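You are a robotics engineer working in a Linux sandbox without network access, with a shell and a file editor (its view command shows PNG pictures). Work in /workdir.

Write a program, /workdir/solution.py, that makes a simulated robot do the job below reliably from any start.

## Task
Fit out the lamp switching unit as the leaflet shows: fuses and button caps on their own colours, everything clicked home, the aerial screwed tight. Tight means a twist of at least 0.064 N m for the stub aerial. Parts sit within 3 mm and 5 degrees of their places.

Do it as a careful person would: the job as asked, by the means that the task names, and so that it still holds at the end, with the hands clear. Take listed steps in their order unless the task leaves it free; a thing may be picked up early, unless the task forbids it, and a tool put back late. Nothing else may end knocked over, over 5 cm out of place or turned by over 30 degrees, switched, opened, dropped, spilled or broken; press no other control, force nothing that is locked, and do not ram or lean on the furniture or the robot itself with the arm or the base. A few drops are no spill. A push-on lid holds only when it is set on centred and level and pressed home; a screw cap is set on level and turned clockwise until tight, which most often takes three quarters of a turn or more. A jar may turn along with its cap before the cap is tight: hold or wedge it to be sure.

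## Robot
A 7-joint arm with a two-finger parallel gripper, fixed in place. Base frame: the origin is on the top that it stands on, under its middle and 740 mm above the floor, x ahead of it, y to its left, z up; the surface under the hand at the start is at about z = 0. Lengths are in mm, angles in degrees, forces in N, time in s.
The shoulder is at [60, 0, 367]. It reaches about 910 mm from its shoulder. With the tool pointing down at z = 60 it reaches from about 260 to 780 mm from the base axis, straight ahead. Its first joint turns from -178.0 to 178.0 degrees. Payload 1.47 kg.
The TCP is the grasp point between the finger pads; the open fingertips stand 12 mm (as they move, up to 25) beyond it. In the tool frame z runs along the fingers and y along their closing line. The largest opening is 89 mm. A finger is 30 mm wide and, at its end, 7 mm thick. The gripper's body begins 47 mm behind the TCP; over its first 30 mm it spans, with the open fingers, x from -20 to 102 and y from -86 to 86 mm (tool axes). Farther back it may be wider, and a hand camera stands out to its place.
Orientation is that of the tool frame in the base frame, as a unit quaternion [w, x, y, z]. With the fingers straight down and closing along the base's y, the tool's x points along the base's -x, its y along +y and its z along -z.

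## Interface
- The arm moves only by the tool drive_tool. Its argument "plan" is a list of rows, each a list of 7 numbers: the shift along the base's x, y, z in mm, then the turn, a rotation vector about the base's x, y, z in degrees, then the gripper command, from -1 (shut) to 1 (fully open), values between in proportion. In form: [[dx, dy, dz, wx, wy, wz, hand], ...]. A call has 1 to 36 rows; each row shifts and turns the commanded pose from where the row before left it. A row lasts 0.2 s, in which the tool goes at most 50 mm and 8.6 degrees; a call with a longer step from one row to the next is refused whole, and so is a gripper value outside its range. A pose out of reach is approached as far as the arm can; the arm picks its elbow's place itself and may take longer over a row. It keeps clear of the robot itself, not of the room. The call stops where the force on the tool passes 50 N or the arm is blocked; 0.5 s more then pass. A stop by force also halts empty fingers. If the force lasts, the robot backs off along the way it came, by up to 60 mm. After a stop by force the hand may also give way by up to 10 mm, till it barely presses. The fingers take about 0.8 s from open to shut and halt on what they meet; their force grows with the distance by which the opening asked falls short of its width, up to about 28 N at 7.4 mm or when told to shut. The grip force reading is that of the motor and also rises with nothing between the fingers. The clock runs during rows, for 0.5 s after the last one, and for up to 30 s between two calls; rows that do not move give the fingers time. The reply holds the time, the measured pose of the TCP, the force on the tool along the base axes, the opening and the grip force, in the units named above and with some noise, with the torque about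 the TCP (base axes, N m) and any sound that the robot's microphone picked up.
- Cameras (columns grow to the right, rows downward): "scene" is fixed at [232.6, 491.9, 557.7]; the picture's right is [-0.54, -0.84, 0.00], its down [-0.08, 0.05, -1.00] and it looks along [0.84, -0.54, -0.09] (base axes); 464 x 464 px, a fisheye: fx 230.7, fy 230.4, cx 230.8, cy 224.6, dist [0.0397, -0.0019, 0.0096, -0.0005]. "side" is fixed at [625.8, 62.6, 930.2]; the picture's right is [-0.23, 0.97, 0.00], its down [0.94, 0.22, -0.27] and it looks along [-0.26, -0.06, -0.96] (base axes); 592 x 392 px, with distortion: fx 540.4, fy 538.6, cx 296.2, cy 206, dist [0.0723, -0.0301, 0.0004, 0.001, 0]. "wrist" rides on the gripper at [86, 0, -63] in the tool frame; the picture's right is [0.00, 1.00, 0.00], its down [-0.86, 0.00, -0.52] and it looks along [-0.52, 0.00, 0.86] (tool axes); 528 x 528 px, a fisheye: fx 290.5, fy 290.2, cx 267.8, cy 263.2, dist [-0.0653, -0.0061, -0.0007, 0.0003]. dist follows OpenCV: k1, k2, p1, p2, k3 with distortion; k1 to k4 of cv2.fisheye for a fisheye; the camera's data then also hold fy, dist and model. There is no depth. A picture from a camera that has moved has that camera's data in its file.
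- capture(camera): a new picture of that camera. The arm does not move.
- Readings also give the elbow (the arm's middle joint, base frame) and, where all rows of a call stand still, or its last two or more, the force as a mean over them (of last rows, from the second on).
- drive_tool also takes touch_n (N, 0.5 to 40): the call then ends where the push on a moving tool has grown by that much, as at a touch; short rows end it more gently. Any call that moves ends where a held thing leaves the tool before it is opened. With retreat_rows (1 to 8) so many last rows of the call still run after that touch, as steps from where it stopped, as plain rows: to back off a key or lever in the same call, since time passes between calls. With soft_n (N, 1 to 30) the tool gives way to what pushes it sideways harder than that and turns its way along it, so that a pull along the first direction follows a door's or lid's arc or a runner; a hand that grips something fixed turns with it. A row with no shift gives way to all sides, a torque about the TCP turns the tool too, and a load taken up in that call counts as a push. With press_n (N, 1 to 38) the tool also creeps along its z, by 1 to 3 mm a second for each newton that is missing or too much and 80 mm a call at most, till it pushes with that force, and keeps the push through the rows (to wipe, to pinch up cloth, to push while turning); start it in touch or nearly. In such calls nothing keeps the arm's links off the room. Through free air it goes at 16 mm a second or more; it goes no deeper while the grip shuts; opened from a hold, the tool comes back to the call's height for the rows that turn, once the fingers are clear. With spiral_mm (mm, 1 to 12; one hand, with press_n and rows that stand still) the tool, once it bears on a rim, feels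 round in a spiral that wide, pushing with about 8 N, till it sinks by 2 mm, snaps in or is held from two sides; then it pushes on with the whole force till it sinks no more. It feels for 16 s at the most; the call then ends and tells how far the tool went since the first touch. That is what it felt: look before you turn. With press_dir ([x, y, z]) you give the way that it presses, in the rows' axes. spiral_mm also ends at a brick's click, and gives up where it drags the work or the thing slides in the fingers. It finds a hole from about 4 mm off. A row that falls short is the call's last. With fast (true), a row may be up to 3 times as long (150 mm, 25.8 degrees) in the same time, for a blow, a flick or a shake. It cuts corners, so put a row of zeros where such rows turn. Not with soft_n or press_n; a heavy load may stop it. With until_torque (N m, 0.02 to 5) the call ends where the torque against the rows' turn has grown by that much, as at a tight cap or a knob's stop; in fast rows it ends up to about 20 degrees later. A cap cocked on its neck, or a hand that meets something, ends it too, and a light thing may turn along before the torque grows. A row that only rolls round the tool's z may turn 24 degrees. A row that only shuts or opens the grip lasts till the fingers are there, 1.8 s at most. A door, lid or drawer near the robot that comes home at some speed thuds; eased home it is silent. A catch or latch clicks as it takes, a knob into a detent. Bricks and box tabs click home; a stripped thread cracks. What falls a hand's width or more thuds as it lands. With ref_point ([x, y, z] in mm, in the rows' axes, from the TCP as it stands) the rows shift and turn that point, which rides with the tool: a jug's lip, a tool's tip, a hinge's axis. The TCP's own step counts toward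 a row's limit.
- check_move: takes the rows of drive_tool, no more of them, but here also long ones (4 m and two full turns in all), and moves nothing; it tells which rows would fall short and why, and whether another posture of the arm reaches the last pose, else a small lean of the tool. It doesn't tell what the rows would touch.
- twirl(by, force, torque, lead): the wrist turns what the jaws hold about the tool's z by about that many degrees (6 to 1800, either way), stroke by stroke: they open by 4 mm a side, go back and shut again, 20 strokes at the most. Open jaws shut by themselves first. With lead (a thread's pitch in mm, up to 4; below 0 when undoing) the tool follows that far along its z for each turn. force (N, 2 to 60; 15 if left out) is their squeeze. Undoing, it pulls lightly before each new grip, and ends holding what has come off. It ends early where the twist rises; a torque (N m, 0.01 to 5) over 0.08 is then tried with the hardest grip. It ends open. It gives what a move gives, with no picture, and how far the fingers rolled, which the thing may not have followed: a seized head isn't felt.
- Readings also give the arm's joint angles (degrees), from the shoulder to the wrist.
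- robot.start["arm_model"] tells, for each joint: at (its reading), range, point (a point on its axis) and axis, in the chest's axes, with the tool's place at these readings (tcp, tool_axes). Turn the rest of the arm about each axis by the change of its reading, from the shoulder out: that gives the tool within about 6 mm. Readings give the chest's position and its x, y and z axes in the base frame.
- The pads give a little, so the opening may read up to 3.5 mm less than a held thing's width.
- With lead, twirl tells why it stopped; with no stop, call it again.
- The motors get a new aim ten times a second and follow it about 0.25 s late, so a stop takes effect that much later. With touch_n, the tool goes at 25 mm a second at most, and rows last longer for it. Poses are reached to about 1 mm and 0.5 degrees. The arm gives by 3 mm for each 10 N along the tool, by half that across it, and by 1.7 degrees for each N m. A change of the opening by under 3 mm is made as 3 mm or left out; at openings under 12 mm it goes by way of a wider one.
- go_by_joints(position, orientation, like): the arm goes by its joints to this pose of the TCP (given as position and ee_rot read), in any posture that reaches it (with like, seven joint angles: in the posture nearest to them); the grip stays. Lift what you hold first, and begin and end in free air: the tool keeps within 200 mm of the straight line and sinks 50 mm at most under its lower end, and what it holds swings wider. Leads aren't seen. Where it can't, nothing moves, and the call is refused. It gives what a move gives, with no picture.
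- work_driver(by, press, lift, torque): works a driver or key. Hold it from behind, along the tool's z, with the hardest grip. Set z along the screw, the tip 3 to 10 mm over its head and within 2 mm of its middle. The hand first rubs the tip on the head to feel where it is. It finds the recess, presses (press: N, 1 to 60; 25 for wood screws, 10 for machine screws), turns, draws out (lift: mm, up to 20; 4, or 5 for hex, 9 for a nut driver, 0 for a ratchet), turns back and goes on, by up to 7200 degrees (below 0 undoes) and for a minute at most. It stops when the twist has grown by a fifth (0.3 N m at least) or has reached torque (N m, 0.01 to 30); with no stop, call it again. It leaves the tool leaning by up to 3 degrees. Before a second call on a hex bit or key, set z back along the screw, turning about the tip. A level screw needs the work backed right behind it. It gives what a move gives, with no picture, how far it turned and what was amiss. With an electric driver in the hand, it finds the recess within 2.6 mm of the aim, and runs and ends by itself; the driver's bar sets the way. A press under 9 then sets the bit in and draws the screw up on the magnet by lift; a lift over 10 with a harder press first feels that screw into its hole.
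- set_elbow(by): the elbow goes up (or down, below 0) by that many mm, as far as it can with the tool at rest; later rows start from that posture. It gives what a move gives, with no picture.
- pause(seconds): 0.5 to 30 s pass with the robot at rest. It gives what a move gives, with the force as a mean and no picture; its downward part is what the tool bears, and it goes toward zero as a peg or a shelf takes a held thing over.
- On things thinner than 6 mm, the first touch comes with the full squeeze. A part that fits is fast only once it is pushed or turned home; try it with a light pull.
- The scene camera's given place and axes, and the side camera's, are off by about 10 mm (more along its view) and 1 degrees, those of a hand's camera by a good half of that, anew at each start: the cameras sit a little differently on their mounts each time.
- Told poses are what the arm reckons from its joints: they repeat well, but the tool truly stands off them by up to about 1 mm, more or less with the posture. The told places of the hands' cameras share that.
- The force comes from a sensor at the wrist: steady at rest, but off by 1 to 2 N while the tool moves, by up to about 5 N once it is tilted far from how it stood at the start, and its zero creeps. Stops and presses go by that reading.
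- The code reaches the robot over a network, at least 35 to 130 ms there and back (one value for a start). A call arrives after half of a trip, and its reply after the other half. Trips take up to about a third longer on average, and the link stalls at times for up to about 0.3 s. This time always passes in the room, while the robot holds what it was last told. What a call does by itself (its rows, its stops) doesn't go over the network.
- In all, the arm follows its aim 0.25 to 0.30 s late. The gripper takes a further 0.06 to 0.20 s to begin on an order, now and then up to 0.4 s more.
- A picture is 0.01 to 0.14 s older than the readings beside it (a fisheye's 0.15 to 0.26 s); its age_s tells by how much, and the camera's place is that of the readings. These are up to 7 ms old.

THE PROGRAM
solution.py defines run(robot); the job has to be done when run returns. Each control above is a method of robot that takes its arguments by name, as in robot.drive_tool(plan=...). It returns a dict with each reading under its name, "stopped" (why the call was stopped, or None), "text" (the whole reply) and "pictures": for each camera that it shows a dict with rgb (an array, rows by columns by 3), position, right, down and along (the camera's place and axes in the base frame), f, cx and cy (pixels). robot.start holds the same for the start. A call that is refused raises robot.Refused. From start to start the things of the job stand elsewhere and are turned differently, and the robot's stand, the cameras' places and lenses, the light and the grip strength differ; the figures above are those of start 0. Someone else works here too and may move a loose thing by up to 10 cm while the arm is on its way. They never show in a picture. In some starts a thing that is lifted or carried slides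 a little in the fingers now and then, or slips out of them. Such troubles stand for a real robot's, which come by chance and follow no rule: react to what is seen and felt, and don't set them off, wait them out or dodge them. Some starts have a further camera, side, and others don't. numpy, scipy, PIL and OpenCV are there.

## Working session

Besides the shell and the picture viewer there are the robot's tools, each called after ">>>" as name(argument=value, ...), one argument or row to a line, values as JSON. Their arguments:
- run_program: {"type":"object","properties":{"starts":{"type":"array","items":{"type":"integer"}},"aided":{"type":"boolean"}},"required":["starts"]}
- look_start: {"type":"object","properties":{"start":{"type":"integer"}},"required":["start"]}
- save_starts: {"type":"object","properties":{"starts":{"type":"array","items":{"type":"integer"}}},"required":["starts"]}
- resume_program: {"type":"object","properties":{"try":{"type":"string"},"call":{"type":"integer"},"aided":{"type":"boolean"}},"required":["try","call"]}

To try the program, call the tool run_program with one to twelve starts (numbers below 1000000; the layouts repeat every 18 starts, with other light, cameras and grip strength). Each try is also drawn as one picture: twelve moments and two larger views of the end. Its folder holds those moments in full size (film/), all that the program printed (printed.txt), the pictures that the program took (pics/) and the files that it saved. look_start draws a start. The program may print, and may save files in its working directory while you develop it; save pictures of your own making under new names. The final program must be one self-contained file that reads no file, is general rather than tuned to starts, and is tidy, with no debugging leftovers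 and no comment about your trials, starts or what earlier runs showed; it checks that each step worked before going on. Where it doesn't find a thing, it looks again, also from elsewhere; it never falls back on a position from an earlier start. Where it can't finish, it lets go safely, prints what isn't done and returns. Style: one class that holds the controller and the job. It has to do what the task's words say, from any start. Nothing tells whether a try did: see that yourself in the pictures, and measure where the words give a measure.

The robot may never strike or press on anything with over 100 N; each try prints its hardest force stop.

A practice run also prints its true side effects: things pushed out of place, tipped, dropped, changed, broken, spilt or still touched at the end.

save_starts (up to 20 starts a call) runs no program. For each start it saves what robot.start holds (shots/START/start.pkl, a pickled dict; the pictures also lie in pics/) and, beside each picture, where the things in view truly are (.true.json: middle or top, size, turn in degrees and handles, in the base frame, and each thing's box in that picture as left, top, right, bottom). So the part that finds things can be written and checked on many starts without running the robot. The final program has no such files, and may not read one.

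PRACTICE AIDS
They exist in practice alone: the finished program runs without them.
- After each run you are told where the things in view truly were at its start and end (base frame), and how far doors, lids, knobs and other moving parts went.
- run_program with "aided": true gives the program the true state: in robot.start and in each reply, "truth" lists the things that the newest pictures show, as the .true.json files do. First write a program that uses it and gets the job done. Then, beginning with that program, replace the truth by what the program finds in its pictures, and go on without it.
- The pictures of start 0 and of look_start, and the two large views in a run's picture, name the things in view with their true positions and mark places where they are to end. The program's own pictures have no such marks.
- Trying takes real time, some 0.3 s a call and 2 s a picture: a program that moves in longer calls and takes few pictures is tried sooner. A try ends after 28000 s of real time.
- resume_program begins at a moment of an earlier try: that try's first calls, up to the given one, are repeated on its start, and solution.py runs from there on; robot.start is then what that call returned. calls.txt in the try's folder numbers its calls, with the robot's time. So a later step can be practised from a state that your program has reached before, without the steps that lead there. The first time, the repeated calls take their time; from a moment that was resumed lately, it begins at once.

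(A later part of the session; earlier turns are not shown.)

```bash
cd /workdir; sed -n 520,1060p src/f_job.py
```

```text
        """Note the loose parts that some views show: off the unit, or at the wanted places."""
        racks = [thing for thing in self.loose if thing.kind == 'rack']
        for view in views:
            explain(view, [self.unit] + racks)
        kinds = sorted({(seat.kind, seat.colour) for seat in self.seats if seat.rise is None})
        found = find_parts(views, kinds + [('rack', 'rack')] * (not racks),
                           lambda place: [0] if self.off_unit(place) > 0 else [BOARD, 16],
                           wanted or (lambda place: self.off_unit(place) > 0), expected)
        for part in sorted(found, key=lambda part: (part.kind != 'rack', -part.match)):
            others = [other for other in self.loose if other.kind == 'rack'
                      or length(middle_of(other) - middle_of(part)) > 16]
            self.loose = others if part.kind != 'rack' else self.loose
            self.polish(part, part.views[:2])
            if part.kind != 'rack' or (part.support > 0.25 and not racks):
                self.loose.append(part)
            racks = [thing for thing in self.loose if thing.kind == 'rack']
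        self.chart(views)
        return found

    def props_of(self, part, margin=1):
        """The things other than the bench top that a part may be resting on."""
        corners = carry(part.frame, part.form.corners) * [1, 1, 0] + Z
        return [thing for thing in self.things_but(part)
                if (thing is self.unit or thing.kind == 'rack') and part.kind != 'rack'
                and distance(thing.form, carry(inverse(thing.frame), corners)).min() < margin]

    def things_but(self, part):
        return [self.unit] + [thing for thing in self.loose if thing is not part]

    def obstacles(self, part=None):
        """What the hand keeps clear of: unit, rack and, unless it is bold, the plain parts."""
        return [thing for thing in self.things_but(part) if thing is self.unit
                or thing.kind == 'rack' or not self.bold and is_plain(thing, 0.5)]

    def polish(self, part, views):
        """Fit a loose part's frame to its edges; with two views a propped one may also tilt."""
        near = [thing for thing in self.things_but(part)
                if length(middle_of(thing) - middle_of(part)) < 200]
        free = len(views) > 1 and self.props_of(part)
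        part.views, across = views, part.frame[:3, 0]
        part.support = refine(views, part, near, [3, 3, 3, 12, 12, 8] if free
                              else [3, 3, 0.01, 0.01, 0.01, 8], (4, 3, 2, 2))
        if part.kind in ROUND:  # no picture tells how these are turned about their own axis
            part.frame = part.frame @ pose(spin(Z, bearing(across @ part.frame[:3, :3])))
        hover = underside(part) - self.level_at(middle_of(part))
        part.frame = shifted(part.frame, -hover * (hover < 1.8) * Z)

    def hope_for(self, place, spread, weight):
        """Count the surroundings of a place as likelier to hold a part that is missing."""
        self.hope += weight * np.exp(-0.5 * (length((self.CELLS - place)[..., :2]) / spread) ** 2)

    def lose(self, place):
        """Note that a part was lost near a place; it is sought first, as it may be in the way."""
        self.hope_for(place, 65, 40)
        self.astray = True

    def search(self, turn):
        """Look where a missing part is likeliest to lie, given where the camera has been."""
        self.astray = False
        likely = self.hope * (self.bench & (self.room(self.CELLS + 5 * Z) > 0)
                              & (length(self.CELLS - self.pivots[0]) < 980))
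        place = self.CELLS.reshape(-1, 3)[(cv2.blur(likely, (15, 15)) * (likely > 0)).argmax()]
        self.hope *= 1 - 0.5 * (length(self.CELLS - place) < 90)
        if view := self.look_at(place, 270, turn):
            near_unit = self.off_unit(place) < 150 and self.sees_unit([view])
            self.take_stock([view], (lambda place: True) if near_unit else None)

    def find(self, seat):
        """A loose part for a seat, made sure of from close by."""
        def doubts(part):
            return (sum(length(middle_of(part) - place) < 20 for place in seat.doubted)
                    + 2 * (part.kind != seat.kind))

        self.rise()
        self.set_hand(60)
        searches = 0
        for _ in range(14):
            likely = [part for part in self.loose
                      if seat.colour in AKIN.get(part.colour, [part.colour]) and doubts(part) < 3]
            if self.astray or not likely:
                self.search(50 * searches)
                searches += 1
                continue
            guess = max(likely, key=lambda part: part.match - 0.3 * doubts(part)
                        + 0.5 * (self.off_unit(middle_of(part)) < 0))
            place = middle_of(guess)
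            failures = sum(length(tool[:3, 3] - place) < 45 for tool in seat.tried)
            turn = 70 * (doubts(guess) * (guess.kind == seat.kind) + failures)
            for part in self.look_closely(guess, turn):
                if ((part.kind, part.colour) == (seat.kind, seat.colour)
                        and is_plain(self.size_up(part, turn), 0.65)):
                    return part
            seat.doubted.append(place)
            self.hope_for(place, 70, 3)
        seat.doubted.clear()
        self.hope_for(self.unit.frame[:3, 3], 280, 1)
        raise RuntimeError('it is not to be found')

    def look_closely(self, guess, turn):
        """The parts that a close view shows in place of one that was seen from farther off."""
        place, view = middle_of(guess), self.look_at(middle_of(guess), 175, turn)
        self.loose = self.things_but(guess)[1:]
        if not view:
            return []
        if self.off_unit(place) < 10:
            self.sees_unit([view])
        found = self.take_stock([view], lambda at: length(at - place) < 130 and (
            self.off_unit(at) > 0 or length(at - place) < 30), [guess])
        return [part for part in found if length(middle_of(part) - place) < 30]

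    def size_up(self, part, turn):
        """Take a second view of a part that may be propped or shows badly, and read it afresh."""
        props = self.props_of(part, 4)
        if (props or part.support < 0.68) and (
                second := self.look_at(middle_of(part), 150, turn + 110)):
            views = [part.views[0], second]
            for rack in props[props[:1] == [self.unit]:]:
                self.polish(rack, views)
            self.reread(part, views)
        return part

    def reread(self, part, views):
        """Weigh the ways in which a part may be lying against each other, in two views."""
        for view in views:
            forget(view, [self.leaflet])
            explain(view, self.things_but(part))
        pixel = project(views[0], hearts_of(views[0], part.form, part.colour, part.frame[None])[0])
        manner = (((2, 10, 18), (2, 2, 3, 14, 14, 10)) if self.props_of(part, 4)
                  else ((0,), (2.5, 2.5, 0, 0, 0, 7)))
        readings = [part] + lay(views, pixel, part.kind, part.colour, *manner)
        self.loose = self.things_but(part)[1:]
        for reading in readings:
            self.polish(reading, views)
            reading.match = agreement(views, reading)
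        best = max(readings, key=lambda rival: rival.match + rival.support + 0.1 * (rival is part))
        vars(part).update(vars(best))
        self.loose.append(part)

    # ------------------------------------------------------------ picking up and putting down

    def untried(self, ways, seat):
        """The ways to a grip, those like one that was tried before costing more."""
        for way, tool in itertools.product(ways, seat.tried):
            way.cost += 3 * (length((way.path[-1] - tool)[:3, 3]) < 8
                             and length(turn_between(way.path[-1], tool)) < 10)
        return ways

    def direct_grips(self, part, seat, most=6):
        """Clear grips on a part after which it has a clear way into its seat, the best first."""
        grips, things = [], self.obstacles(part)
        ways = self.untried(fitting_grips(part), seat)
        for way in itertools.islice(self.feasible(ways, things), most):
            onward = next(self.feasible(seatings(way.held, self.home_of(seat)), things), None)
            if onward:
                way.held.chances = 3
                way.total += onward.total
                grips.append(way)
        return sorted(grips, key=lambda way: way.total)

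    def grips(self, part, seat):
        """Grips on a part: easy ones to fit it, some that only move it, hard ones, then drags."""
        direct = self.direct_grips(part, seat)[:3]
        yield from (way for way in direct if way.total < 9 + 3 * len(seat.spots))
        ways = self.untried(carrying_grips(part), seat)
        yield from itertools.islice(self.feasible(ways, self.obstacles(part)), 3)
        yield from direct
        for shift in self.slides(part)[:4]:
            yield from itertools.islice(
                self.feasible(dragging_ways(part, shift), self.obstacles(part)), 2)

    def slides(self, part):
        """Shifts that take a part unhindered to more room or better reach, the best first."""
        def free(points):
            return np.all([self.room(points) > -1, self.bench[self.cell_of(points)]] + [
                distance(thing.form, carry(inverse(thing.frame), points)) > -1
                for thing in self.obstacles(part)], 0)

        def merit(shift):
            place = middle_of(part) + shift
            about = [place + far * toward(np.arange(0, 360, 20)[:, None]) for far in (20, 35, 60)]
            return (60 * free(np.vstack(about)).mean() + min(self.room(place + 70 * Z), 80)
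                    - max(0, length(place) - 700))

        body = carry(part.frame, part.form.points)
        shifts = [far * toward(heading) for far in (20, 50) for heading in range(0, 360, 20)]
        return sorted((shift for shift in shifts if merit(shift) > merit(0 * Z) + 2
                       and all(free(body + share * shift).all() for share in (0.3, 0.6, 1))),
                      key=merit, reverse=True)

    def fetch(self, seat):
        """Pick up a part for a seat, after a last look at it from just above."""
        part = self.find(seat)
        way = self.begin(self.grips(part, seat))
        before, view = part.frame, self.photograph()
        self.polish(part, part.views * bool(self.props_of(part)) + [view])
        part.match = agreement([view], part)
        way.path = [part.frame @ inverse(before) @ tool for tool in way.path]
        seat.tried.append(way.path[-1])
        if not is_plain(part, 0.5):
            raise RuntimeError('it is not where it was')
        if self.leeway(way, self.obstacles(part)) < -0.5:
            raise RuntimeError('it lies too near something else')
        (self.pick if way.held else self.drag)(part, way)
        seat.doubted.clear()

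    def pick(self, part, way):
        """Close the fingers on a part; where they go close to its support, they feel for that."""
        above, tool = way.path[-2:]
        self.creep(way.path[0])
        self.creep(above)
        self.settle(above)
        height, error = lowest(tool, way.held.width) - underside(part), 0.0
        feeling = height < 3.2 and underside(part) < self.level_at(middle_of(part)) + 0.1
        if self.nudge(-(4 + (height + 4.5) * feeling) * Z, step=0.6, touch_n=4):
            error = lowest(self.tool, self.gap) - underside(part)
            if error > 2.2 + max(0, length(tool[:3, 3]) - 500) / 200:  # the arm sags far out
                raise RuntimeError('the fingers met something')
        self.settle(shifted(tool, (error - height * (height < 1.3)) * Z))
        self.set_hand(0)
        held = way.held
        by_corners = part.kind == 'fuse' and not held.chances
        if not -3 < self.gap - held.width < (7 if by_corners else 1.5):
            self.set_hand(way.gaps[0])
            raise RuntimeError('the fingers did not close on it')
        held.hold = settled(inverse(self.tool) @ shifted(part.frame, error * Z), held.axis, part)
        held.play = np.cross(Z, tool[:3, 1]) @ tool[:3, :3]
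        self.held, self.loose = held, self.things_but(part)[1:]
        self.nudge(7 * Z, step=4)
        self.move(way.path[0], step=15)

    def drag(self, part, way):
        """Draw a part that the fingers can't get round out into the open, by bearing on its top."""
        above, start, _, end = way.path[-4:]
        self.creep(above)
        self.settle(above)
        if not self.nudge(-7 * Z, step=0.6, touch_n=3) or (self.tool - start)[2, 3] > 2:
            raise RuntimeError('the fingers did not come down on it')
        self.nudge((end - start)[:3, 3], step=2, press_n=4, press_dir=[0, 0, -1])
        part.frame = shifted(part.frame, (self.tool - start)[:3, 3] * [1, 1, 0])
        self.hope_for(middle_of(part), 50, 20)
        self.nudge((way.path[0] - above)[:3, 3], step=15)

    def spots(self, seat):
        """Roomy places on the bench that are in easy reach and new to a seat's part."""
        def depth(mask):
            return 10 * cv2.distanceTransform(mask.astype(np.uint8), cv2.DIST_L2, 5)

        free = self.bare & (self.off_unit(self.CELLS) > 0) & (self.room(self.CELLS + 5 * Z) > 30)
        for thing in self.loose:
            free &= distance(thing.form, carry(inverse(thing.frame), self.CELLS)) > 5
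        room = depth(free)
        merit = (np.minimum(room, 80) + np.minimum(depth(self.bench), 150) / 3
                 + np.minimum(self.room(self.CELLS + 100 * Z), 200) / 5
                 - abs(length(self.CELLS - 60 * X) - 400) / 6
                 - length(self.CELLS - self.unit.frame[:3, 3]) / 12
                 - sum(25 * (length(self.CELLS - spot) < 70) for spot in seat.spots))
        for _ in range(4):
            spot = self.CELLS.reshape(-1, 3)[np.where(room > 25, merit, -np.inf).argmax()]
            room[length(self.CELLS - spot) < 90] = 0
            yield spot

    def ways_down(self, seat):
        """Ways to put down what is held; first those after which it is best fitted."""
        ways = []
        for spot in self.spots(seat):
            for way in self.feasible(layings(self.held, spot), self.obstacles()):
                onward = self.direct_grips(way.part, seat, 2)
                way.total += onward[0].total if onward else 30
                ways.append(way)
            if any(way.total < 9.5 for way in ways):
                break
        return sorted(ways, key=lambda way: way.total)

    def put_down(self, seat):
        way = self.begin(self.ways_down(seat))
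        spot = middle_of(way.part) * [1, 1, 0]
        view = self.photograph()
        explain(view, [Record(form=HANDFUL, frame=self.tool)])
        if min(surround([view], spot, radius) for radius in (8, 20, 32)) < 0.8:
            self.bare &= length(self.CELLS - spot) > 30
            raise RuntimeError('the place to put it down is taken')
        self.creep(way.path[-2])
        self.nudge(-12.5 * Z, step=1, touch_n=4)
        self.nudge(0.3 * max(0, self.force[2] - 1) * Z)
        self.let_go(way)
        way.part.match = way.part.support = 1.0
        seat.spots.append(spot)
        self.loose.append(way.part)

    def let_go(self, way):
        self.held = None
        self.set_hand(way.gaps[1])
        self.move(way.path[0], step=20)

    # ------------------------------------------------------------ fitting

    def bear_down(self, limit):
        """Push straight down in short steps, up to a load; yields the load after each step.

        The hand gives way where it is guided sideways. Under load the arm also strays sideways by
        itself, and is then brought back to its line.
        """
        line = self.tool[:3, 3].copy()
        for _ in range(40):
            felt = self.force - self.zero
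            side, load = felt * [1, 1, 0], felt[2]
            if load > limit:
                return
            give = unit_length(side) * max(0, length(side) - 0.1 * max(load, 5))
            line += unit_length(give) * max(0, (self.tool[:3, 3] - line) @ unit_length(give))
            back = (line - self.tool[:3, 3]) * [1, 1, 0]
            step = np.clip((limit - load) / 3, 0.5, 1.4 if load < 1 else 1)
            self.nudge(0.15 * give + 0.7 * back - step * Z)
            yield (self.force - self.zero)[2]

    def ease_off(self):
        """Give way until the hand bears on nothing."""
        for _ in range(8):
            felt = self.force - self.zero + 0.3 * Z
            if length(felt) < 1:
                break
            self.nudge(felt * [0.12, 0.12, 0.24])

    def true_hold(self, view, way):
        """Correct the hold, and a way, by where the part shows; tells whether it has kept still.

        A small shift is put down to the one direction that was not felt when it was picked up.
        """
        part, axes = view.load.pop(), view.camera[:3, :3]
        before, sight = part.frame, middle_of(part) - view.camera[:3, 3]
        support = refine([view], part, [self.unit], [0.5, 3, 0.01, 0.01, 0.01, 0.01], (8, 4, 2, 2),
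                         axes)
        shift, play = (part.frame - before)[:3, 3] @ axes[:, 1], self.tool[:3, :3] @ self.held.play
        if support < 0.1 or abs(shift) > 2.5:
            return False
        shown = np.cross(play, sight) @ axes[:, 0] / (sight @ axes[:, 2])
        slide = shift * shown / (shown ** 2 + 0.25)
        self.held.hold = shifted(self.held.hold, slide * self.held.play)
        way.path = [shifted(tool, -slide * play) for tool in way.path]
        return True

    def line_up(self, way, seat):
        """Take a view, and true a way to the unit as it shows there and in the way's last view."""
        planned, view = self.unit.frame, self.photograph()
        way.views = getattr(way, 'views', []) + [view]
        if not self.sees_unit(way.views[-2:], seat.place):
            raise RuntimeError('the unit is not where it was')
        way.path = [self.unit.frame @ inverse(planned) @ tool for tool in way.path]
        return view

    def install(self, seat):
        """Carry the held part to its seat and push it in as far as the grip allows."""
        self.held.chances -= 1
        way = self.begin(self.feasible(seatings(self.held, self.home_of(seat)), self.obstacles()))
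        self.line_up(way, seat)
        self.creep(shifted(way.path[2], 8 * Z))
        if not self.true_hold(self.line_up(way, seat), way) and len(seat.spots) < 4:
            self.held.chances = 0
            raise RuntimeError('it has shifted in the fingers')
        try:
            self.insert(seat, way)
        finally:
            if not self.held:
                seat.rise = 0.0  # a part that is lost here may have dropped into its socket
        self.let_go(way)
        self.gauge(seat)
        seat.fast &= seat.rise < 3

    def insert(self, seat, way):
        """Feel for the socket round the place where it was seen, and push the part down it."""
        fit, mouth = FITS[seat.kind], way.path[2]
        across = mouth[:3, 1]
        for ahead, aside in self.FEELING:
            gate = shifted(mouth, 3 * Z + ahead * np.cross(across, Z) + aside * across)
            self.creep(gate)
            self.settle(gate)
            self.zero = self.force
            if seat.kind == 'radio' and self.nudge(-6 * Z, step=0.6, touch_n=2):
                self.wriggle()
            entered = self.push_in(seat, way)
            self.ease_off()
            if entered:
                seat.rise = max(0.0, fit.mouth - fit.home - (mouth - self.tool)[2, 3])
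                self.dress_unit()
                return
            self.nudge((gate - self.tool)[2, 3] * Z, step=2)
        self.held.chances = 0
        raise RuntimeError('it does not go into its socket')

    def wriggle(self):
        """Circle out and back under a light push, so that a part on a rim finds its way in."""
        angles = np.linspace(0, 1260, 36)
        track = 2 * np.sin(np.pi * (angles / angles[-1]) ** 1.6)[:, None] * toward(angles[:, None])
        plan = [step.tolist() + [0, 0, 0, -1] for step in np.diff(track, axis=0)]
        self.heed(self.robot.drive_tool(plan=plan, press_n=4, press_dir=[0, 0, -1]))

    def push_in(self, seat, way):
        """Push the held part down; tells whether it is in its socket rather than on or beside it.

        A rim stops a part dead, or tips it and so leads the hand aside. Blades in their contacts
        drag more and more as they go in.
        """
        fit, bladed = FITS[seat.kind], seat.kind in BLADED
        deepest = fit.mouth - fit.home - way.short + (2 if way.short < 1 else 0.5)
        snaps, start, before, met, depth = self.snaps, self.tool, 0.0, 0.0, 0.0
        for load in self.bear_down(fit.push):
            if self.snaps == snaps and length((self.tool - start)[:2, 3]) > 3.5:
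                self.held.chances = 0
                raise RuntimeError('it tips over in the fingers')
            depth = (way.path[2] - self.tool)[2, 3]
            met, before = depth if before < 2.5 else met, load
            seat.fast = self.snaps > snaps and load > 13
            stopped = load > 9 and depth - met < 0.5 and (bladed or depth < 2)
            if self.snaps == snaps and (stopped or bladed and depth > 4.2 and load < 2.5):
                return False
            if seat.fast or depth > deepest:
                break
        return self.snaps > snaps or depth > 2

    def come_down_on(self, seat, height, turns, gap):
        """Bring the upright hand over a part in its socket, its tips to end at a height on it."""
        home = self.home_of(seat)
        ways = downward_ways(carry(home, height * Z), bearing(home[:3, 0]) + np.array(turns), gap,
                             self.floor + 15 - home[2, 3] - height)
        way = self.begin(self.feasible(ways, [self.unit_without(seat)] + self.obstacles()[1:]))
        self.gauge(seat, self.line_up(way, seat))
        return way if self.is_near(way) else self.begin([way])

    def press(self, seat):
        """Press a part that stands in its socket home with the shut fingertips."""
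        fit, snaps = FITS[seat.kind], self.snaps
        turns = (90, 270) if seat.kind == 'fuse' else (0, 90, 180, 270)
        way = self.come_down_on(seat, seat.form.corners[:, 2].max(), turns, 0)
        gate = shifted(way.path[-1], (fit.mouth - fit.home + 2) * Z)
        self.creep(gate)
        self.settle(gate)
        self.zero = self.force
        for _ in self.bear_down(24):
            if (way.path[-1] - self.tool)[2, 3] > 3:
                break
        rise = (self.tool - way.path[-1])[2, 3]
        self.move(way.path[0], step=10)
        self.gauge(seat)
        seat.fast = abs(rise) < (2.8 if self.snaps > snaps else 1.8)
        seat.presses += 1
        if not seat.fast and seat.presses % 2 == 0:
            self.take_back(seat)
            raise RuntimeError('it does not go home')

    def take_back(self, seat):
        """Count the part in a seat as loose again, so that it is taken out and fitted anew."""
        self.loose.append(Record(kind=seat.kind, colour=seat.colour, form=seat.form, match=1.0,
                                 support=1.0, frame=shifted(self.home_of(seat), seat.rise * Z)))
        seat.rise = None
        self.dress_unit()

    def screw(self, seat):
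        """Take the standing aerial from above and turn it until it is tight."""
        way = self.come_down_on(seat, 15.5, range(0, 360, 30), 26)
        self.creep(way.path[-1])
        self.settle(way.path[-1])
        for _ in range(6):
            reply = self.heed(self.robot.twirl(by=1600, force=40, torque=0.085, lead=0.75))
            seat.fast = 'torque' in (reply['stopped'] or '') and reply['fingers rolled'] < 10
            if seat.fast:
                break
        self.opening = self.gap
        self.set_hand(way.gaps[0])
        self.nudge((way.path[0] - self.tool)[2, 3] * Z, step=20)
        self.gauge(seat)

    # ------------------------------------------------------------ the job

    def advance(self, seat):
        """Take the next step toward filling a seat."""
        if self.held:
            (self.install if self.held.chances else self.put_down)(seat)
        elif seat.rise is None:
            self.fetch(seat)
        else:
            (self.screw if seat.kind == 'aerial' else self.press)(seat)

    def fill(self, seat):
        """Work on a seat until its part is fast in it, or too much has gone wrong."""
        troubled = False
        for step in range(30):
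            if seat.fast or self.clock > self.PATIENCE:
                break
            self.bold = step % 10 > 5
            try:
                if troubled:
                    self.take_bearings()
                self.advance(seat)
                troubled = False
            except self.troubles as trouble:
                print(f'{seat.colour} {seat.kind}: {trouble}')
                troubled = True
        self.empty_hand(seat)

    def empty_hand(self, seat):
        """Put down whatever is still held: at a good spot, or else gently where the hand is."""
        with suppress(*self.troubles):
            if self.held:
                self.put_down(seat)
        if self.held:
            self.held, width = None, self.held.width
            self.nudge(-self.tool[2, 3] * Z, step=4, touch_n=4)
            self.set_hand(width + 10)
            self.lose(self.tool[:3, 3])

    def work(self):
        """Do the leaflet's steps in their order, as far as each one can be finished."""
        for _ in range(4):
            try:
                self.study()
                break
            except self.troubles as trouble:
                print(f'Looking again, as {trouble}')
        else:
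            print('Not done: nothing is fitted, as the unit could not be made out')
            return
        for kind in FITS:
            step = [seat for seat in self.seats if seat.kind == kind]
            for seat in step * 2:
                self.fill(seat)
            if not all(seat.fast for seat in step):
                break
        self.floor += 70
        self.rise()
        for seat in self.seats:
            if not seat.fast:
                print(f'Not done: the {seat.colour} {seat.kind} is not fitted')


def run(robot):
    Fitter(robot).work()
```

```bash
cd /workdir; cat src/e_grips.py; cat src/dev_tail.py; cat t58.py t59.py t52.py t49.py; cat lib.py
```

```text
# ---------------------------------------------------------------- ways to hold a part

def lowest(tool, gap):
    """The height of the fingers' lowest corner."""
    return carry(tool, fingertip_corners(round(gap, 1)))[:, 2].min()


@lru_cache(maxsize=None)
def fingertip_corners(gap):
    return np.vstack([corners for material, corners in finger_solids(gap) if material == 'finger'])


def underside(part):
    return carry(part.frame, part.form.corners)[:, 2].min()


def closing_axes(part):
    """Level lines, in a part's own axes, along which the fingers can close on it."""
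    up = part.frame[2, :3]
    if part.kind not in ROUND:
        axes = [X, Y, Z]
    elif abs(up[2]) > 0.7:
        axes = [toward(angle) for angle in range(0, 180, 20)]
    else:
        axes = [unit_length(np.cross(Z, up))] + [Z] * (part.kind == 'cap')
    return [side * axis for axis in axes for side in (1, -1) if abs(axis @ up) < 0.4]


def width_along(part, axis):
    return 12.8 if part.kind == 'aerial' else float(np.ptp(part.form.corners @ axis))


def awkwardness(tool):
    """A cost that grows as the tool turns away from the arm's easiest way to hold it."""
    return length(turn_between(pose(facing(bearing(tool[:3, 3]), 10)), tool)) / 150


def holding(part, tool, axis):
    """A part as it will be held; chances counts the tries at its socket that this grip gets."""
    return Record(kind=part.kind, colour=part.colour, form=part.form, axis=axis, chances=0,
                  width=width_along(part, axis),
                  hold=settled(inverse(tool) @ part.frame, axis, part))


def grip(held, tool, cost):
    """Ways to come at a grip: with the fingers well open or barely so, steeply or more flatly."""
    found = []
    for play, steepness, extra in ((12, 0.7, 0), (5, 0.7, 1.5), (5, -0.2, 3)):
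        rise = unit_length(steepness * Z - tool[:3, 2])
        back = max(55, (62 - lowest(tool, held.width)) / rise[2])
        path = [shifted(tool, rise * share * back + 4 * Z) for share in (1, 0.6, 0.3, 0.1, 0)]
        found.append(Record(path=path + [tool], gaps=[held.width + play, held.width], held=held,
                            cost=cost + extra + awkwardness(tool)))
    return found


def fitting_grips(part):
    """Grips on a part as it lies in which it can go straight to its socket."""
    fit, up, found = FITS[part.kind], part.frame[2, :3], []
    standing = up[2] > 0.9
    leans = (0, 15, -15, 30, -30) if standing else (fit.lean, fit.lean - 3)
    for axis, lean, extra in itertools.product(closing_axes(part), leans, fit.spare):
        side = np.cross(Z, axis)
        if not (standing or side @ up > 0.8) or (part.kind == 'radio' and axis @ X):
            continue
        along = -np.cos(np.radians(lean)) * Z - np.sin(np.radians(lean)) * side
        width = width_along(part, axis)
        tool = part.frame @ pose(np.array([np.cross(axis, along), axis, along]).T,
                                 (fit.free + extra) * Z - fingertip(width) * along)
        short = underside(part) + fit.lift - lowest(tool, width)
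        if short > 0 or not standing:
            tool = shifted(tool, tool[:3, 0] * short / tool[2, 0])
        if pad_cover(part, tool, axis)[0] > 3:
            found += grip(holding(part, tool, axis), tool, abs(lean - leans[0]) / 12 + extra / 2)
    return found


def square_grips(part):
    """All grips square on a part as it lies that will do to carry it."""
    found, (points, _, areas) = [], skin(part.kind, part.colour)
    middle = carry(part.frame, np.average(points, 0, areas))
    height = np.ptp(carry(part.frame, part.form.corners)[:, 2])
    for axis, tilt, shift, lift in itertools.product(
            closing_axes(part), range(-36, 61, 12), range(-21, 22, 3), (1.1, 4, 10)):
        axes = facing(bearing(part.frame[:3, :3] @ axis) + 90, tilt)
        width = width_along(part, axis)
        tool = pose(axes, middle - fingertip(width) * axes[:, 2] + shift * axes[:, 0])
        tool = shifted(tool, (underside(part) + lift - lowest(tool, width)) * Z)
        cover, place = pad_cover(part, tool, axis)
        if lift < height - 3 and cover > 2:
            held = holding(part, tool, axis)
            cost = (30 / cover + length((place - middle)[:2]) / 5 + abs(shift) / 25
                    + abs(tilt - 5) / 60 + 1.5 * abs(axis[2])
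                    + min([stance.cost for stance in stances(held)], default=np.inf))
            found += grip(held, tool, cost) if cost < np.inf else []
    return found


def carrying_grips(part):
    """Grips to carry a part somewhere better; a fuse may be taken askew, as the pads turn it."""
    found, middle = square_grips(part), middle_of(part)
    for angle in (15, -15, 30, -30, 42) * (part.kind == 'fuse'):
        turn = pose(spin(Z, angle), middle) @ pose(place=-middle)
        for way in square_grips(Record(**dict(vars(part), frame=turn @ part.frame))):
            across = (carry(part.frame, part.form.corners) - middle) @ way.path[-1][:3, 1]
            way.gaps[0] += max(0, 2 * abs(across).max() - way.held.width - 2)
            way.cost += 1 + abs(angle) / 15
            found.append(way)
    return found


def pad_cover(part, tool, axis):
    """The area of a part's flanks, in mm2, under the less covered of the pads, and its middle."""
    points, outward, areas = skin(part.kind, part.colour)
    width, across = width_along(part, axis), points @ axis
    x, _, z = carry(inverse(tool) @ part.frame, points).T
    aside, back = 15 - abs(x), fingertip(width) - 1.2 - z
    under = ((aside > 0) & (back > 0) & (aside + back > 2) & (abs(outward @ axis) > 0.7)
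             & (abs(across - (across.min() + across.max()) / 2) > width / 2 - 1.2))
    cover = min(areas[under & (side * outward @ axis > 0)].sum() for side in (1, -1))
    return cover, carry(part.frame, points[under].mean(0)) if cover else None


@lru_cache(maxsize=None)
def skin(kind, colour):
    form = shape(part_shape(kind, colour).solids, 0.9)
    return form.points, form.outward, form.areas


def settled(hold, axis, part):
    """A part's pose in the hand once the pads have squared and centred it."""
    along = hold[:3, :3] @ axis
    square = Rotation.align_vectors([Y * np.sign(along[1])], [along])[0].as_matrix()
    middle = middle_of(Record(form=part.form, frame=hold))
    return pose(square, middle * [1, 0, 1]) @ pose(place=-middle) @ hold


def seatings(held, home):
    """Ways to bring a held part down toward its home, which is a frame in the room."""
    fit, found = FITS[held.kind], []
    angles = range(0, 360, 15) if held.kind in ROUND else range(0, 360, 180)
    travel = fit.mouth - fit.home
    for angle in angles[:1] if held.kind == 'radio' else angles:
        tool = home @ pose(spin(Z, angle)) @ inverse(held.hold)
        top = max(travel + 40, 70 - lowest(tool, held.width))
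        for short, extra in fit.shorts:
            found.append(Record(
                path=[shifted(tool, rise * Z) for rise in (top, top / 2, travel, short)],
                gaps=[held.width, held.width + 7], short=short,
                cost=awkwardness(tool) + extra))
    return found


def stances(held):
    """Ways to hold a part on the bench, over the origin, or as little above it as the hand allows.

    The radio board leans when it is set on edge, so as to tip the right way.
    """
    first, found = X if abs(held.axis[2]) > 0.5 else Z, []
    for up in [side * axis for axis in (first, np.cross(first, held.axis)) for side in (1, -1)]:
        if up[2] < -0.5 or (up[2] > 0.5 and held.kind in TOPPLING):
            continue
        x, _, z = held.hold[:3, :3] @ (up + 0.25 * Z * (held.kind == 'radio'))
        tool = pose(facing(0, np.degrees(np.arctan2(x, -z))))
        part = Record(form=held.form, frame=tool @ held.hold)
        tool = shifted(tool, -middle_of(part) * [1, 1, 0] - underside(part) * Z)
        body = carry(tool, hand_points(round(held.width))[1])
        drop = max(0.0, 0.6 - lowest(tool, held.width), 8 - body[:, 2].min())
        if drop < 16:
            unsteady = dict(fuse=3 * abs(up[0]), radio=4 - 6 * up[2]).get(held.kind, -2 * up[2])
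            found.append(Record(tool=tool, drop=drop, cost=drop / 2 + unsteady))
    return found


def layings(held, spot):
    """Ways to put a held part down at a spot on the bench, each with the part as it then lies."""
    found = []
    for stance, heading in itertools.product(stances(held), range(0, 360, 30)):
        tool = pose(spin(Z, heading), spot) @ stance.tool
        found.append(Record(
            path=[shifted(tool, (stance.drop + rise) * Z) for rise in (70, 35, 12, 0)],
            part=Record(kind=held.kind, colour=held.colour, form=held.form, frame=tool @ held.hold),
            gaps=[held.width, held.width + 14], cost=stance.cost))
    return found


def dragging_ways(part, shift):
    """Ways to draw a part along its support by a shift, under the shut fingertips."""
    found, points = [], carry(part.frame, part.form.points)
    top = points[points[:, 2] > points[:, 2].max() - 1]
    aim = top.mean(0) + 0.4 * np.ptp(top @ unit_length(shift)) / 2 * unit_length(shift)
    for heading, tilt, roll in itertools.product(range(0, 360, 15), (0, 30, 44, 52, 60),
                                                 (0, 90, -90)):
        tool = pose(facing(heading, tilt) @ spin(Z, roll))
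        tips = carry(tool, fingertip_corners(0))
        tool = shifted(tool, aim - tips[tips[:, 2] < tips[:, 2].min() + 0.6].mean(0))
        rise = unit_length(0.3 * Z - tool[:3, 2])
        path = [shifted(tool, rise * share * 58 / rise[2] + 4 * Z) for share in (1, 0.6, 0.3, 0)]
        found.append(Record(path=path + [shifted(tool, share * shift) for share in (0, 0.5, 1)],
                            gaps=[0], held=None, cost=tilt / 30 + awkwardness(tool)))
    return found


def downward_ways(place, headings, gap, rise):
    """Ways to bring the fingertips straight down to a place."""
    tools = [pose(facing(heading, 0), place + fingertip(gap) * Z) for heading in headings]
    return [Record(path=[shifted(tool, share * rise * Z) for share in (1, 0.5, 0.1, 0)],
                   gaps=[gap], cost=awkwardness(tool)) for tool in tools]


# ======================= development tail: logging only
import pickle, time, traceback, copy, resource
np.set_printoptions(precision=1, suppress=True, linewidth=200)
RESUME = None
STOP_AFTER = None
ONLY = None
CAP = 2900
VERBOSE = False
_print = print
def print(*a, **k):
    k.pop('flush', None)
    with open('log.txt', 'a') as f: _print(*a, file=f, **k)
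    line = ' '.join(map(str, a))
    if line[:1].isalpha() or ' END ' in line: _print(line[:600] if 'Traceback' in line else line[:200])
class Counted:
    def __init__(s, r): s.r, s.n, s.start, s.Refused, s.truth, s.t = r, 0, r.start, r.Refused, [], 0; s.shots = []; s.hops = []; s.q = np.array(r.start['joint angles'])
    def __getattr__(s, name):
        def call(**k):
            try: o = getattr(s.r, name)(**k)
            except s.r.Refused as e:
                print(f'   #{s.n} REFUSED {name}', str(e)[:150], s.q, np.array(k.get('like', 0)), np.array(k.get('position', 0))); s.hops.append((s.q, k, None)); raise
            s.n += 1
            if name == 'go_by_joints':
                s.hops.append((s.q, k, o['joint angles'])); pickle.dump(s.hops, open('hops.pkl', 'wb'))
            q0, s.q = s.q, np.array(o.get('joint angles', s.q))
            s.t = o.get('time_s', s.t)
            if name == 'capture': s.truth = o.get('truth') or []
            odd = [l for l in o['text'].splitlines() if l.startswith(('heard', 'out of', 'stopped', 'fingers rolled', 'strokes')) and 'as much as was asked' not in l]
            if odd: print(f'   #{s.n} {name}', ' | '.join(odd)[:260])
            if name == 'go_by_joints' and abs(np.array(o['joint angles']) - k['like']).max() > 30: print(f'   #{s.n} POSTURE', q0, np.array(k['like']), s.q)
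            return o
        return call
def six(F): return np.r_[F[:3, 3], Rotation.from_matrix(F[:3, :3]).as_rotvec(degrees=True)]
def ang(T): return f'{T[:3,3].round()} h{bearing(np.cross(T[:3,1],-Z)):.0f} t{np.degrees(np.arctan2(T[2,0],-T[2,2])):.0f}'
def brief(p): return f'{p.colour[:3]}{p.kind[:3]}{middle_of(p).round(1)} up{p.frame[2,:3]} m{p.match:.2f} s{getattr(p,"support",0):.2f}'
_standing, _refine = standing_height, refine
class Dev(Fitter):
    def say(s, *a): print(f'#{s.robot.n} t{s.robot.t:.0f}/{time.time()-s.t0:.0f}', *a, flush=True)
    def near_truth(s, place, r=25):
        return [(t['name'], t['centre'], t.get('yaw'), t.get('tilt')) for t in s.robot.truth if length(np.array(t['centre']) - place) < r and 'unit' not in t['name']]
    def photograph(s):
        try: return super().photograph()
        finally: s.note()
    def note(s):
        s.shots.append(dict(call=s.robot.n, tool=s.tool, gap=s.gap, truth=s.robot.truth, unit=s.unit and s.unit.frame, held=s.held and (s.held.kind, s.held.colour, s.held.hold),
                            rises=[x.rise for x in s.seats], mount=s.mount, balance=s.balance, leaflet=s.leaflet and s.leaflet.frame))
        pickle.dump(s.shots, open('shots.pkl', 'wb'))
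    def survey(s):
        views = super().survey()
        s.say('survey', len(views), 'unit', six(s.unit.frame)[[0, 1, 5]], 'leaflet', six(s.leaflet.frame)[[0, 1, 5]])
        return views
    def study(s):
        if RESUME: return
        super().study()
        s.say('study', s.printed, 'mount', six(s.mount).round(2).tolist(), 'unit', six(s.unit.frame), 'leaflet', six(s.leaflet.frame)[[0, 1, 5]])
        print('     ', ' | '.join(brief(p) for p in s.loose))
    def fill(s, seat):
        if ONLY is None or any(seat is s.seats[i] for i in ONLY): super().fill(seat)
    def advance(s, seat):
        st = {k: v for k, v in s.__dict__.items() if k not in ('robot', 'shots', 'troubles')}
        st['loose'] = [Record(**{k: v for k, v in p.__dict__.items() if k != 'views'}) for p in s.loose]
        if time.time() - s.t0 > CAP: raise SystemExit
        if s.save: pickle.dump(st, open(f'state_{s.robot.n}.pkl', 'wb'))
        try: super().advance(seat)
        except ValueError: print(traceback.format_exc()); raise
        if STOP_AFTER and STOP_AFTER(s, seat): raise SystemExit
    def search(s, turn):
        super().search(turn); s.say('search', f'pic{len(s.shots)}', ang(s.tool))
    def take_stock(s, views, wanted=None, expected=()):
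        f = super().take_stock(views, wanted, expected)
        if len(views) == 1: print(f'      pic{len(s.shots)} stock:', ' | '.join(brief(p) for p in f))
        return f
    def find(s, seat):
        p = super().find(seat); s.say('FOUND', brief(p), 'propped' * bool(s.props_of(p)), s.near_truth(middle_of(p))); return p
    def pick(s, part, way):
        s.say(f'pick pic{len(s.shots)}', brief(part), 'direct' if way.held.chances else 'CARRY', f'tot{way.total:.1f}', ang(way.path[-1]), f'gap{way.gaps[0]:.0f} q', s.joints.round())
        planned = way.held.hold
        s.trace = []; s.aim = way.path[-1]
        try: super().pick(part, way)
        finally:
            if not s.held or VERBOSE: print('      trace', ' '.join(s.trace))
            s.trace = None
        print('      gap', s.gap, 'hold-planned', six(s.held.hold @ inverse(planned))[3:], s.held.hold[:3, 3] - planned[:3, 3])
    def drag(s, part, way):
        s.say(f'DRAG pic{len(s.shots)}', brief(part), way.path[-1][:3, 2], (way.path[-1] - way.path[-3])[:3, 3], f'tot{way.total:.1f} q', s.joints.round())
        s.trace = []; s.aim = way.path[-3]
        try: super().drag(part, way)
        finally: print('      trace', ' '.join(s.trace)); s.trace = None
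    trace = None
    def nudge(s, *a, **k):
        try: return super().nudge(*a, **k)
        finally:
            if s.trace is not None and length((s.tool - s.aim)[:3, 3]) < 9: s.trace.append(f'{(s.tool - s.aim)[:3, 3]}g{s.gap:.1f}F{s.force.round()}'.replace('  ', ' ').replace('[ ', '['))
    def put_down(s, seat):
        super().put_down(seat); s.say('put down', brief(s.loose[-1]))
    def sees_unit(s, view, about=BOARD * Z):
        a = s.unit.frame; ok = super().sees_unit(view, about)
        print(f'      pic{len(s.shots)} unit', ok, f'sup{s.last_support[0]:.2f} agree{agreement(view[-1:], s.unit):.2f}', carry(inverse(a) @ s.unit.frame, about) - about, f'{six(inverse(a) @ s.unit.frame)[5]:.2f}')
        return ok
    def follow_unit(s):
        r = super().follow_unit(); s.say('follow unit', r, six(s.unit.frame)[[0, 1, 5]]); return r
    def true_hold(s, view, way):
        part = view.load[0]; a = part.frame; m0 = middle_of(s.in_hand()[0]); r = super().true_hold(view, way)
        tr = s.near_truth(middle_of(part), 14); m1 = middle_of(s.in_hand()[0])
        print(f'      inhand sup{s.last_support[0]:.2f} shift', (part.frame - a)[:3, 3] @ view.camera[:3, :2], r, 'mid', m0, 'moved', m1 - m0, tr)
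        return r
    def bear_down(s, limit):
        tr = []; z0 = s.tool[:3, 3]
        try:
            for load in super().bear_down(limit):
                tr.append(f'{z0[2]-s.tool[2,3]:.1f}:{load:.1f}'); yield load
        finally:
            ax = s.unit.frame[:3, :3]; print('      push', ' '.join(tr), 'side', ((s.tool[:3, 3] - z0) @ ax)[:2], 'F', ((s.force - s.zero) @ ax)[:2])
    def insert(s, seat, way):
        s.say('insert', seat.colour, seat.kind, ang(way.path[2]), 'lean', (inverse(s.unit.frame) @ way.path[2])[:2, 2], 'short', way.short, 'q', s.joints.round())
        super().insert(seat, way)
        print('      in: tool-mouth', ((s.tool - way.path[2])[:3, 3] @ s.unit.frame[:3, :3]), 'unit z', round(s.unit.frame[2, 3], 1), 'fast', seat.fast)
    def press(s, seat):
        s.say('PRESS', seat.colour, seat.kind); super().press(seat)
    def gauge(s, seat, view=None):
        try: super().gauge(seat, view)
        finally: s.say(f'gauge pic{len(s.shots)}', seat.colour, seat.kind, 'rise', seat.rise and round(seat.rise, 1), 'fast', seat.fast, s.scores, s.near_truth(s.home_of(seat)[:3, 3] + 15 * Z, 22))
def refine(*a, **k):
    r = _refine(*a, **k); Dev.last_support[0] = r; return r
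_showing = showing
def showing(view, part, others):
    r = _showing(view, part, others); Dev.scores.append(f'{Dev.last_support[0]:.2f}*{r:.2f}'); return r
def standing_height(*a):
    Dev.scores.clear(); return _standing(*a)
Dev.last_support, Dev.scores = [0], []
def run(robot):
    r = Counted(robot)
    if RESUME:
        f = Dev.__new__(Dev); f.__dict__.update(pickle.load(open(RESUME, 'rb'))); f.robot = r; r.n = int(RESUME.split('_')[-1][:-4]); f.heed(robot.start)
        f.troubles = RuntimeError, ValueError, robot.Refused
    else: f = Dev(r)
    f.t0, f.shots, f.save = time.time(), [], True
    if RESUME:
        f.save = False
    try: f.work()
    except SystemExit: pass
    except Exception: print(traceback.format_exc())
    f.say('END', [(x.kind[0], x.rise and round(x.rise, 1)) for x in f.seats], 'MB', resource.getrusage(resource.RUSAGE_SELF).ru_maxrss // 1000, 'cpu', round(time.process_time()))
from lib import *
run='048_start156'; S=shots(run); at=np.array([387,-346,17.]); f=from_state(run,707 if len(sys.argv)<2 else int(sys.argv[1]))
for n in (80,81,82,83,84,85,86,91):
    v=view_of(S,n); f.unit.frame=S[n+1]['unit']; explain(v,[f.unit])
    b=blobs(v,'red',1,1800); pl=on_plane(v,b,7) if len(b) else np.zeros((0,3)); near=length(pl-at)<40
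    b2=blobs(v,'red',20,1800)
    print(n,'blobs',pl[near].round().tolist(),'big',[p.round().tolist() for p in (on_plane(v,b2,7) if len(b2) else []) if length(p-at)<40])
    for px,p in zip(b[near],pl[near]):
        G=lay([v],px,'radio','red',[0] if f.off_unit(p)>0 else [BOARD,16],(5,5,0,0,0,7))
        print('    surround %.2f'%surround([v],p,42),[(g.frame[2,:3].round(1).tolist(),middle_of(g).round().tolist(),round(g.votes),round(float(agreement([v],g)),2)) for g in G[:2]])
    c=np.round(project(v,at+5*Z)).astype(int); p=v.rgb[c[1],c[0]]
    print('      ',p.round(),{m:round(float(v.suits[i][c[1],c[0]]),2) for i,m in enumerate(LOOKS) if v.suits[i][c[1],c[0]]>.2},round(float(v.ground[c[1],c[0]]),2))
from lib import *
run='048_start154'; S=shots(run); at=np.array([332,-47,7.])
V=[view_of(S,n) for n in (36,37,38)]
for views in ([V[0]],[V[1]],[V[2]],V[:2]):
    G=lay(views,project(views[0],at),'cap','blue',[0],(2.5,2.5,0,0,0,7))
    row=[]
    for g in G:
        m0=agreement(views,g); s=refine(views,g,[],[3,3,.01,.01,.01,8],(4,3,2,2)); row.append(f'{g.frame[2,:3].round()} v{g.votes:.0f} m{m0:.2f}/{agreement(views,g):.2f} s{s:.2f}')
    print(len(views),' | '.join(row))
from lib import *
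run='046_start126'; S=shots(run)
for n,at,st in ((84,(417,-86,14),697),(86,(417,-86,14),697),(88,(417,-86,14),697),(82,(417,-86,14),697),(177,(438,-211,11),1056),(178,(438,-211,11),1056),(217,(510,-150,11),1235),(218,(510,-150,11),1235)):
    f=from_state(run,st); at=np.array(at,float); v=view_of(S,n); explain(v,[f.unit])
    b=blobs(v,'red',1,1800); pl=on_plane(v,b,7) if len(b) else np.zeros((0,3)); near=length(pl-at)<40
    b2=blobs(v,'red',20,1800)
    print(n,'blobs',pl[near].round(),'big',[p.round() for p in (on_plane(v,b2,7) if len(b2) else []) if length(p-at)<40])
    for px,p in zip(b[near],pl[near]):
        G=lay([v],px,'radio','red',[0] if f.off_unit(p)>0 else [BOARD,16],(5,5,0,0,0,7))
        print('    surround %.2f'%surround([v],p,42),[(g.frame[2,:3].round(1).tolist(),round(g.votes),round(float(agreement([v],g)),2)) for g in G])
    c=np.round(project(v,at)).astype(int)
    if 0:
        for dy in range(-14,15,2): 
            p=v.rgb[c[1]+dy,c[0]]; print('      ',dy,p.round(),np.array(chroma_of(p)), {m:round(float(v.suits[i][c[1]+dy,c[0]]),2) for i,m in enumerate(LOOKS) if v.suits[i][c[1]+dy,c[0]]>.2 and m in('black','red','metal','table')},round(float(v.ground[c[1]+dy,c[0]]),2))
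from lib import *
# colour recognition over saved starts
def start_view(n):
    s=pickle.load(open(f'shots/{n}/start.pkl','rb')); w,x,y,z=s['ee_rot']
    tool=pose(Rotation.from_quat([x,y,z,w]).as_matrix(),s['position'])
    v=make_view(s['pictures']['wrist'],tool,s['finger_gap'],np.eye(4))
    G=float(os.environ.get('G',0))
    if G: v.raw=(v.raw*(G/np.median(v.raw[100:350,120:400,2]))).clip(0,255).astype(np.uint8)
    bal=colour_balance([v.raw]); read_colours(v,bal); forget(v,[])
    return v,bal,json.load(open(f'shots/{n}/pics/000_wrist.true.json'))['things']
if __name__=='__main__':
  out=[]
  for n in sorted(int(x) for x in os.listdir('shots')):
    v,bal,T=start_view(n); row=[]
    bench=np.median(v.raw[v.floor>.5],0)
    for t in T:
        p=true_part(t) if 'unit' not in t['name'] and 'leaflet' not in t['name'] else None
        if p is None: continue
        c=middle_of(p); d=length(c-v.camera[:3,3]); px=project(v,c)
        if d>470 or not pixels_of(v,c+np.array([[20,0,0],[-20,0,0],[0,20,0],[0,-20,0]]))[1].all() or length(px-v.centre)>235: continue
        sc=lambda F: likeness([v],p.form,F,2)[0]
        best=max((climb(sc,shifted(p.frame,np.array([a,b,0.])),(p.form.corners.min(0)+p.form.corners.max(0))/2,[3,3,0,0,0,1],4) for a in (-7,0,7) for b in (-7,0,7)),key=itemgetter(0))
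        p.frame=best[1]; m=agreement([v],p)
        px=project(v,hearts_of(v,p.form,p.colour,p.frame[None])[0])
        b=blobs(v,p.colour,20,1800); seeded=len(b) and length(b-px).min()<12
        out.append((n,p.colour+' '+p.kind,m,bool(seeded),d,px,bench,bal))
  pickle.dump(out,open(sys.argv[1],'wb'))
  for k in sorted({o[1] for o in out}):
    m=np.array([o[2] for o in out if o[1]==k]); s=np.array([o[3] for o in out if o[1]==k])
    print(f'{k:14s} n{len(m)} seeded {s.mean():.2f} m pct',np.percentile(m,[2,10,25,50,90]),'bad',[(o[0],round(float(o[2]),2)) for o in out if o[1]==k and (o[2]<.17 or not o[3])][:12])
import glob,sys
from data import *
from tools import sheet
import os
for f in os.environ.get('PARTS','a_geom b_models c_edges d_find e_grips f_job').split(): exec(compile(open(f'/workdir/src/{f}.py').read(),f,'exec'))
np.set_printoptions(precision=2,suppress=True,linewidth=170)
def six(F): return np.r_[F[:3,3],Rotation.from_matrix(F[:3,:3]).as_rotvec(degrees=True)]
def dots(view,lines,k=3,box=None):
    im=cv2.resize(view.rgb.clip(0,255).astype(np.uint8),None,fx=k,fy=k,interpolation=cv2.INTER_CUBIC)
    for l in lines:
        if l is None: continue
        for p in l.pixels: cv2.circle(im,tuple(np.round(((p+.5)*k-.5)*8).astype(int)),7,(0,255,255),-1,cv2.LINE_AA,3)
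    if box: x,y,w,h=[int(v*k) for v in box]; im=im[max(0,y):y+h,max(0,x):x+w]
    return im
def true_part(t):
    n=t['name'].split(); R=spin(Z,t.get('yaw',0))
    if n[-1]=='fuse': kind,col,R='fuse',n[0],R@spin(X,t['tilt'])
    elif n[-1]=='cap': kind,col='cap',n[0]; R=R@spin(X,t['tilt'])
    elif n[0]=='relay': kind,col,R='relay','blue',R@spin(X,t['tilt'])
    elif n[0]=='radio': kind,col='radio','red'; R=R@spin(X,t['tilt'])
    elif n[-1]=='aerial': kind,col,R='aerial','brass',R@spin(Z,90)@spin(X,t['tilt'])
    else: return None
    form=part_shape(kind,col); mid=(form.corners.min(0)+form.corners.max(0))/2
    F=pose(R,t['centre']-R@mid)
    if t['centre'][2]<12 and not(kind=='fuse' and t['centre'][2]>4): F[2,3]-=carry(F,form.corners)[:,2].min()
    return Record(kind=kind,colour=col,form=form,frame=F,name=t['name'])
import json
from PIL import Image
def shots(run):
    "views of a logged run; index = pic number (1-based)"
    S=pickle.load(open(f'/workdir/runs/{run}/shots.pkl','rb')); files=sorted(glob.glob(f'/workdir/runs/{run}/pics/*_wrist.png'),key=lambda f:int(os.path.basename(f).split('_')[0]))
    files=files[len(files)-len(S):]
    for s,f in zip(S,files): s['file']=f
    return [None]+S
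def view_of(S,i,mount=None):
    s=S[i]; last=S[-1]; pic=json.load(open(s['file'][:-3]+'json')); pic['rgb']=np.array(Image.open(s['file']).convert('RGB'))
    v=make_view(pic,s['tool'],s['gap'],last['mount'] if mount is None else mount); read_colours(v,last['balance']); forget(v,[Record(form=LEAFLET,frame=last['leaflet'])]); return v
def crop(v,place,half,k,lines=()):
    c=project(v,place); return dots(v,lines,k,(c[0]-half,c[1]-half,2*half,2*half))
def from_state(run, n):
    start=int(run.split('start')[1]); st=pickle.load(open(f'/workdir/shots/{start}/start.pkl','rb')) if os.path.exists(f'/workdir/shots/{start}/start.pkl') else None
    f=Fitter.__new__(Fitter); f.__dict__.update(dict(bold=False)); f.__dict__.update(pickle.load(open(f'/workdir/runs/{run}/state_{n}.pkl','rb'))); return f
_from_state=from_state
def from_state(run,n):
    f=_from_state(run,n)
    for p in f.loose+f.seats+([f.held] if f.held else []): p.form=part_shape(p.kind,p.colour)
    return f
```

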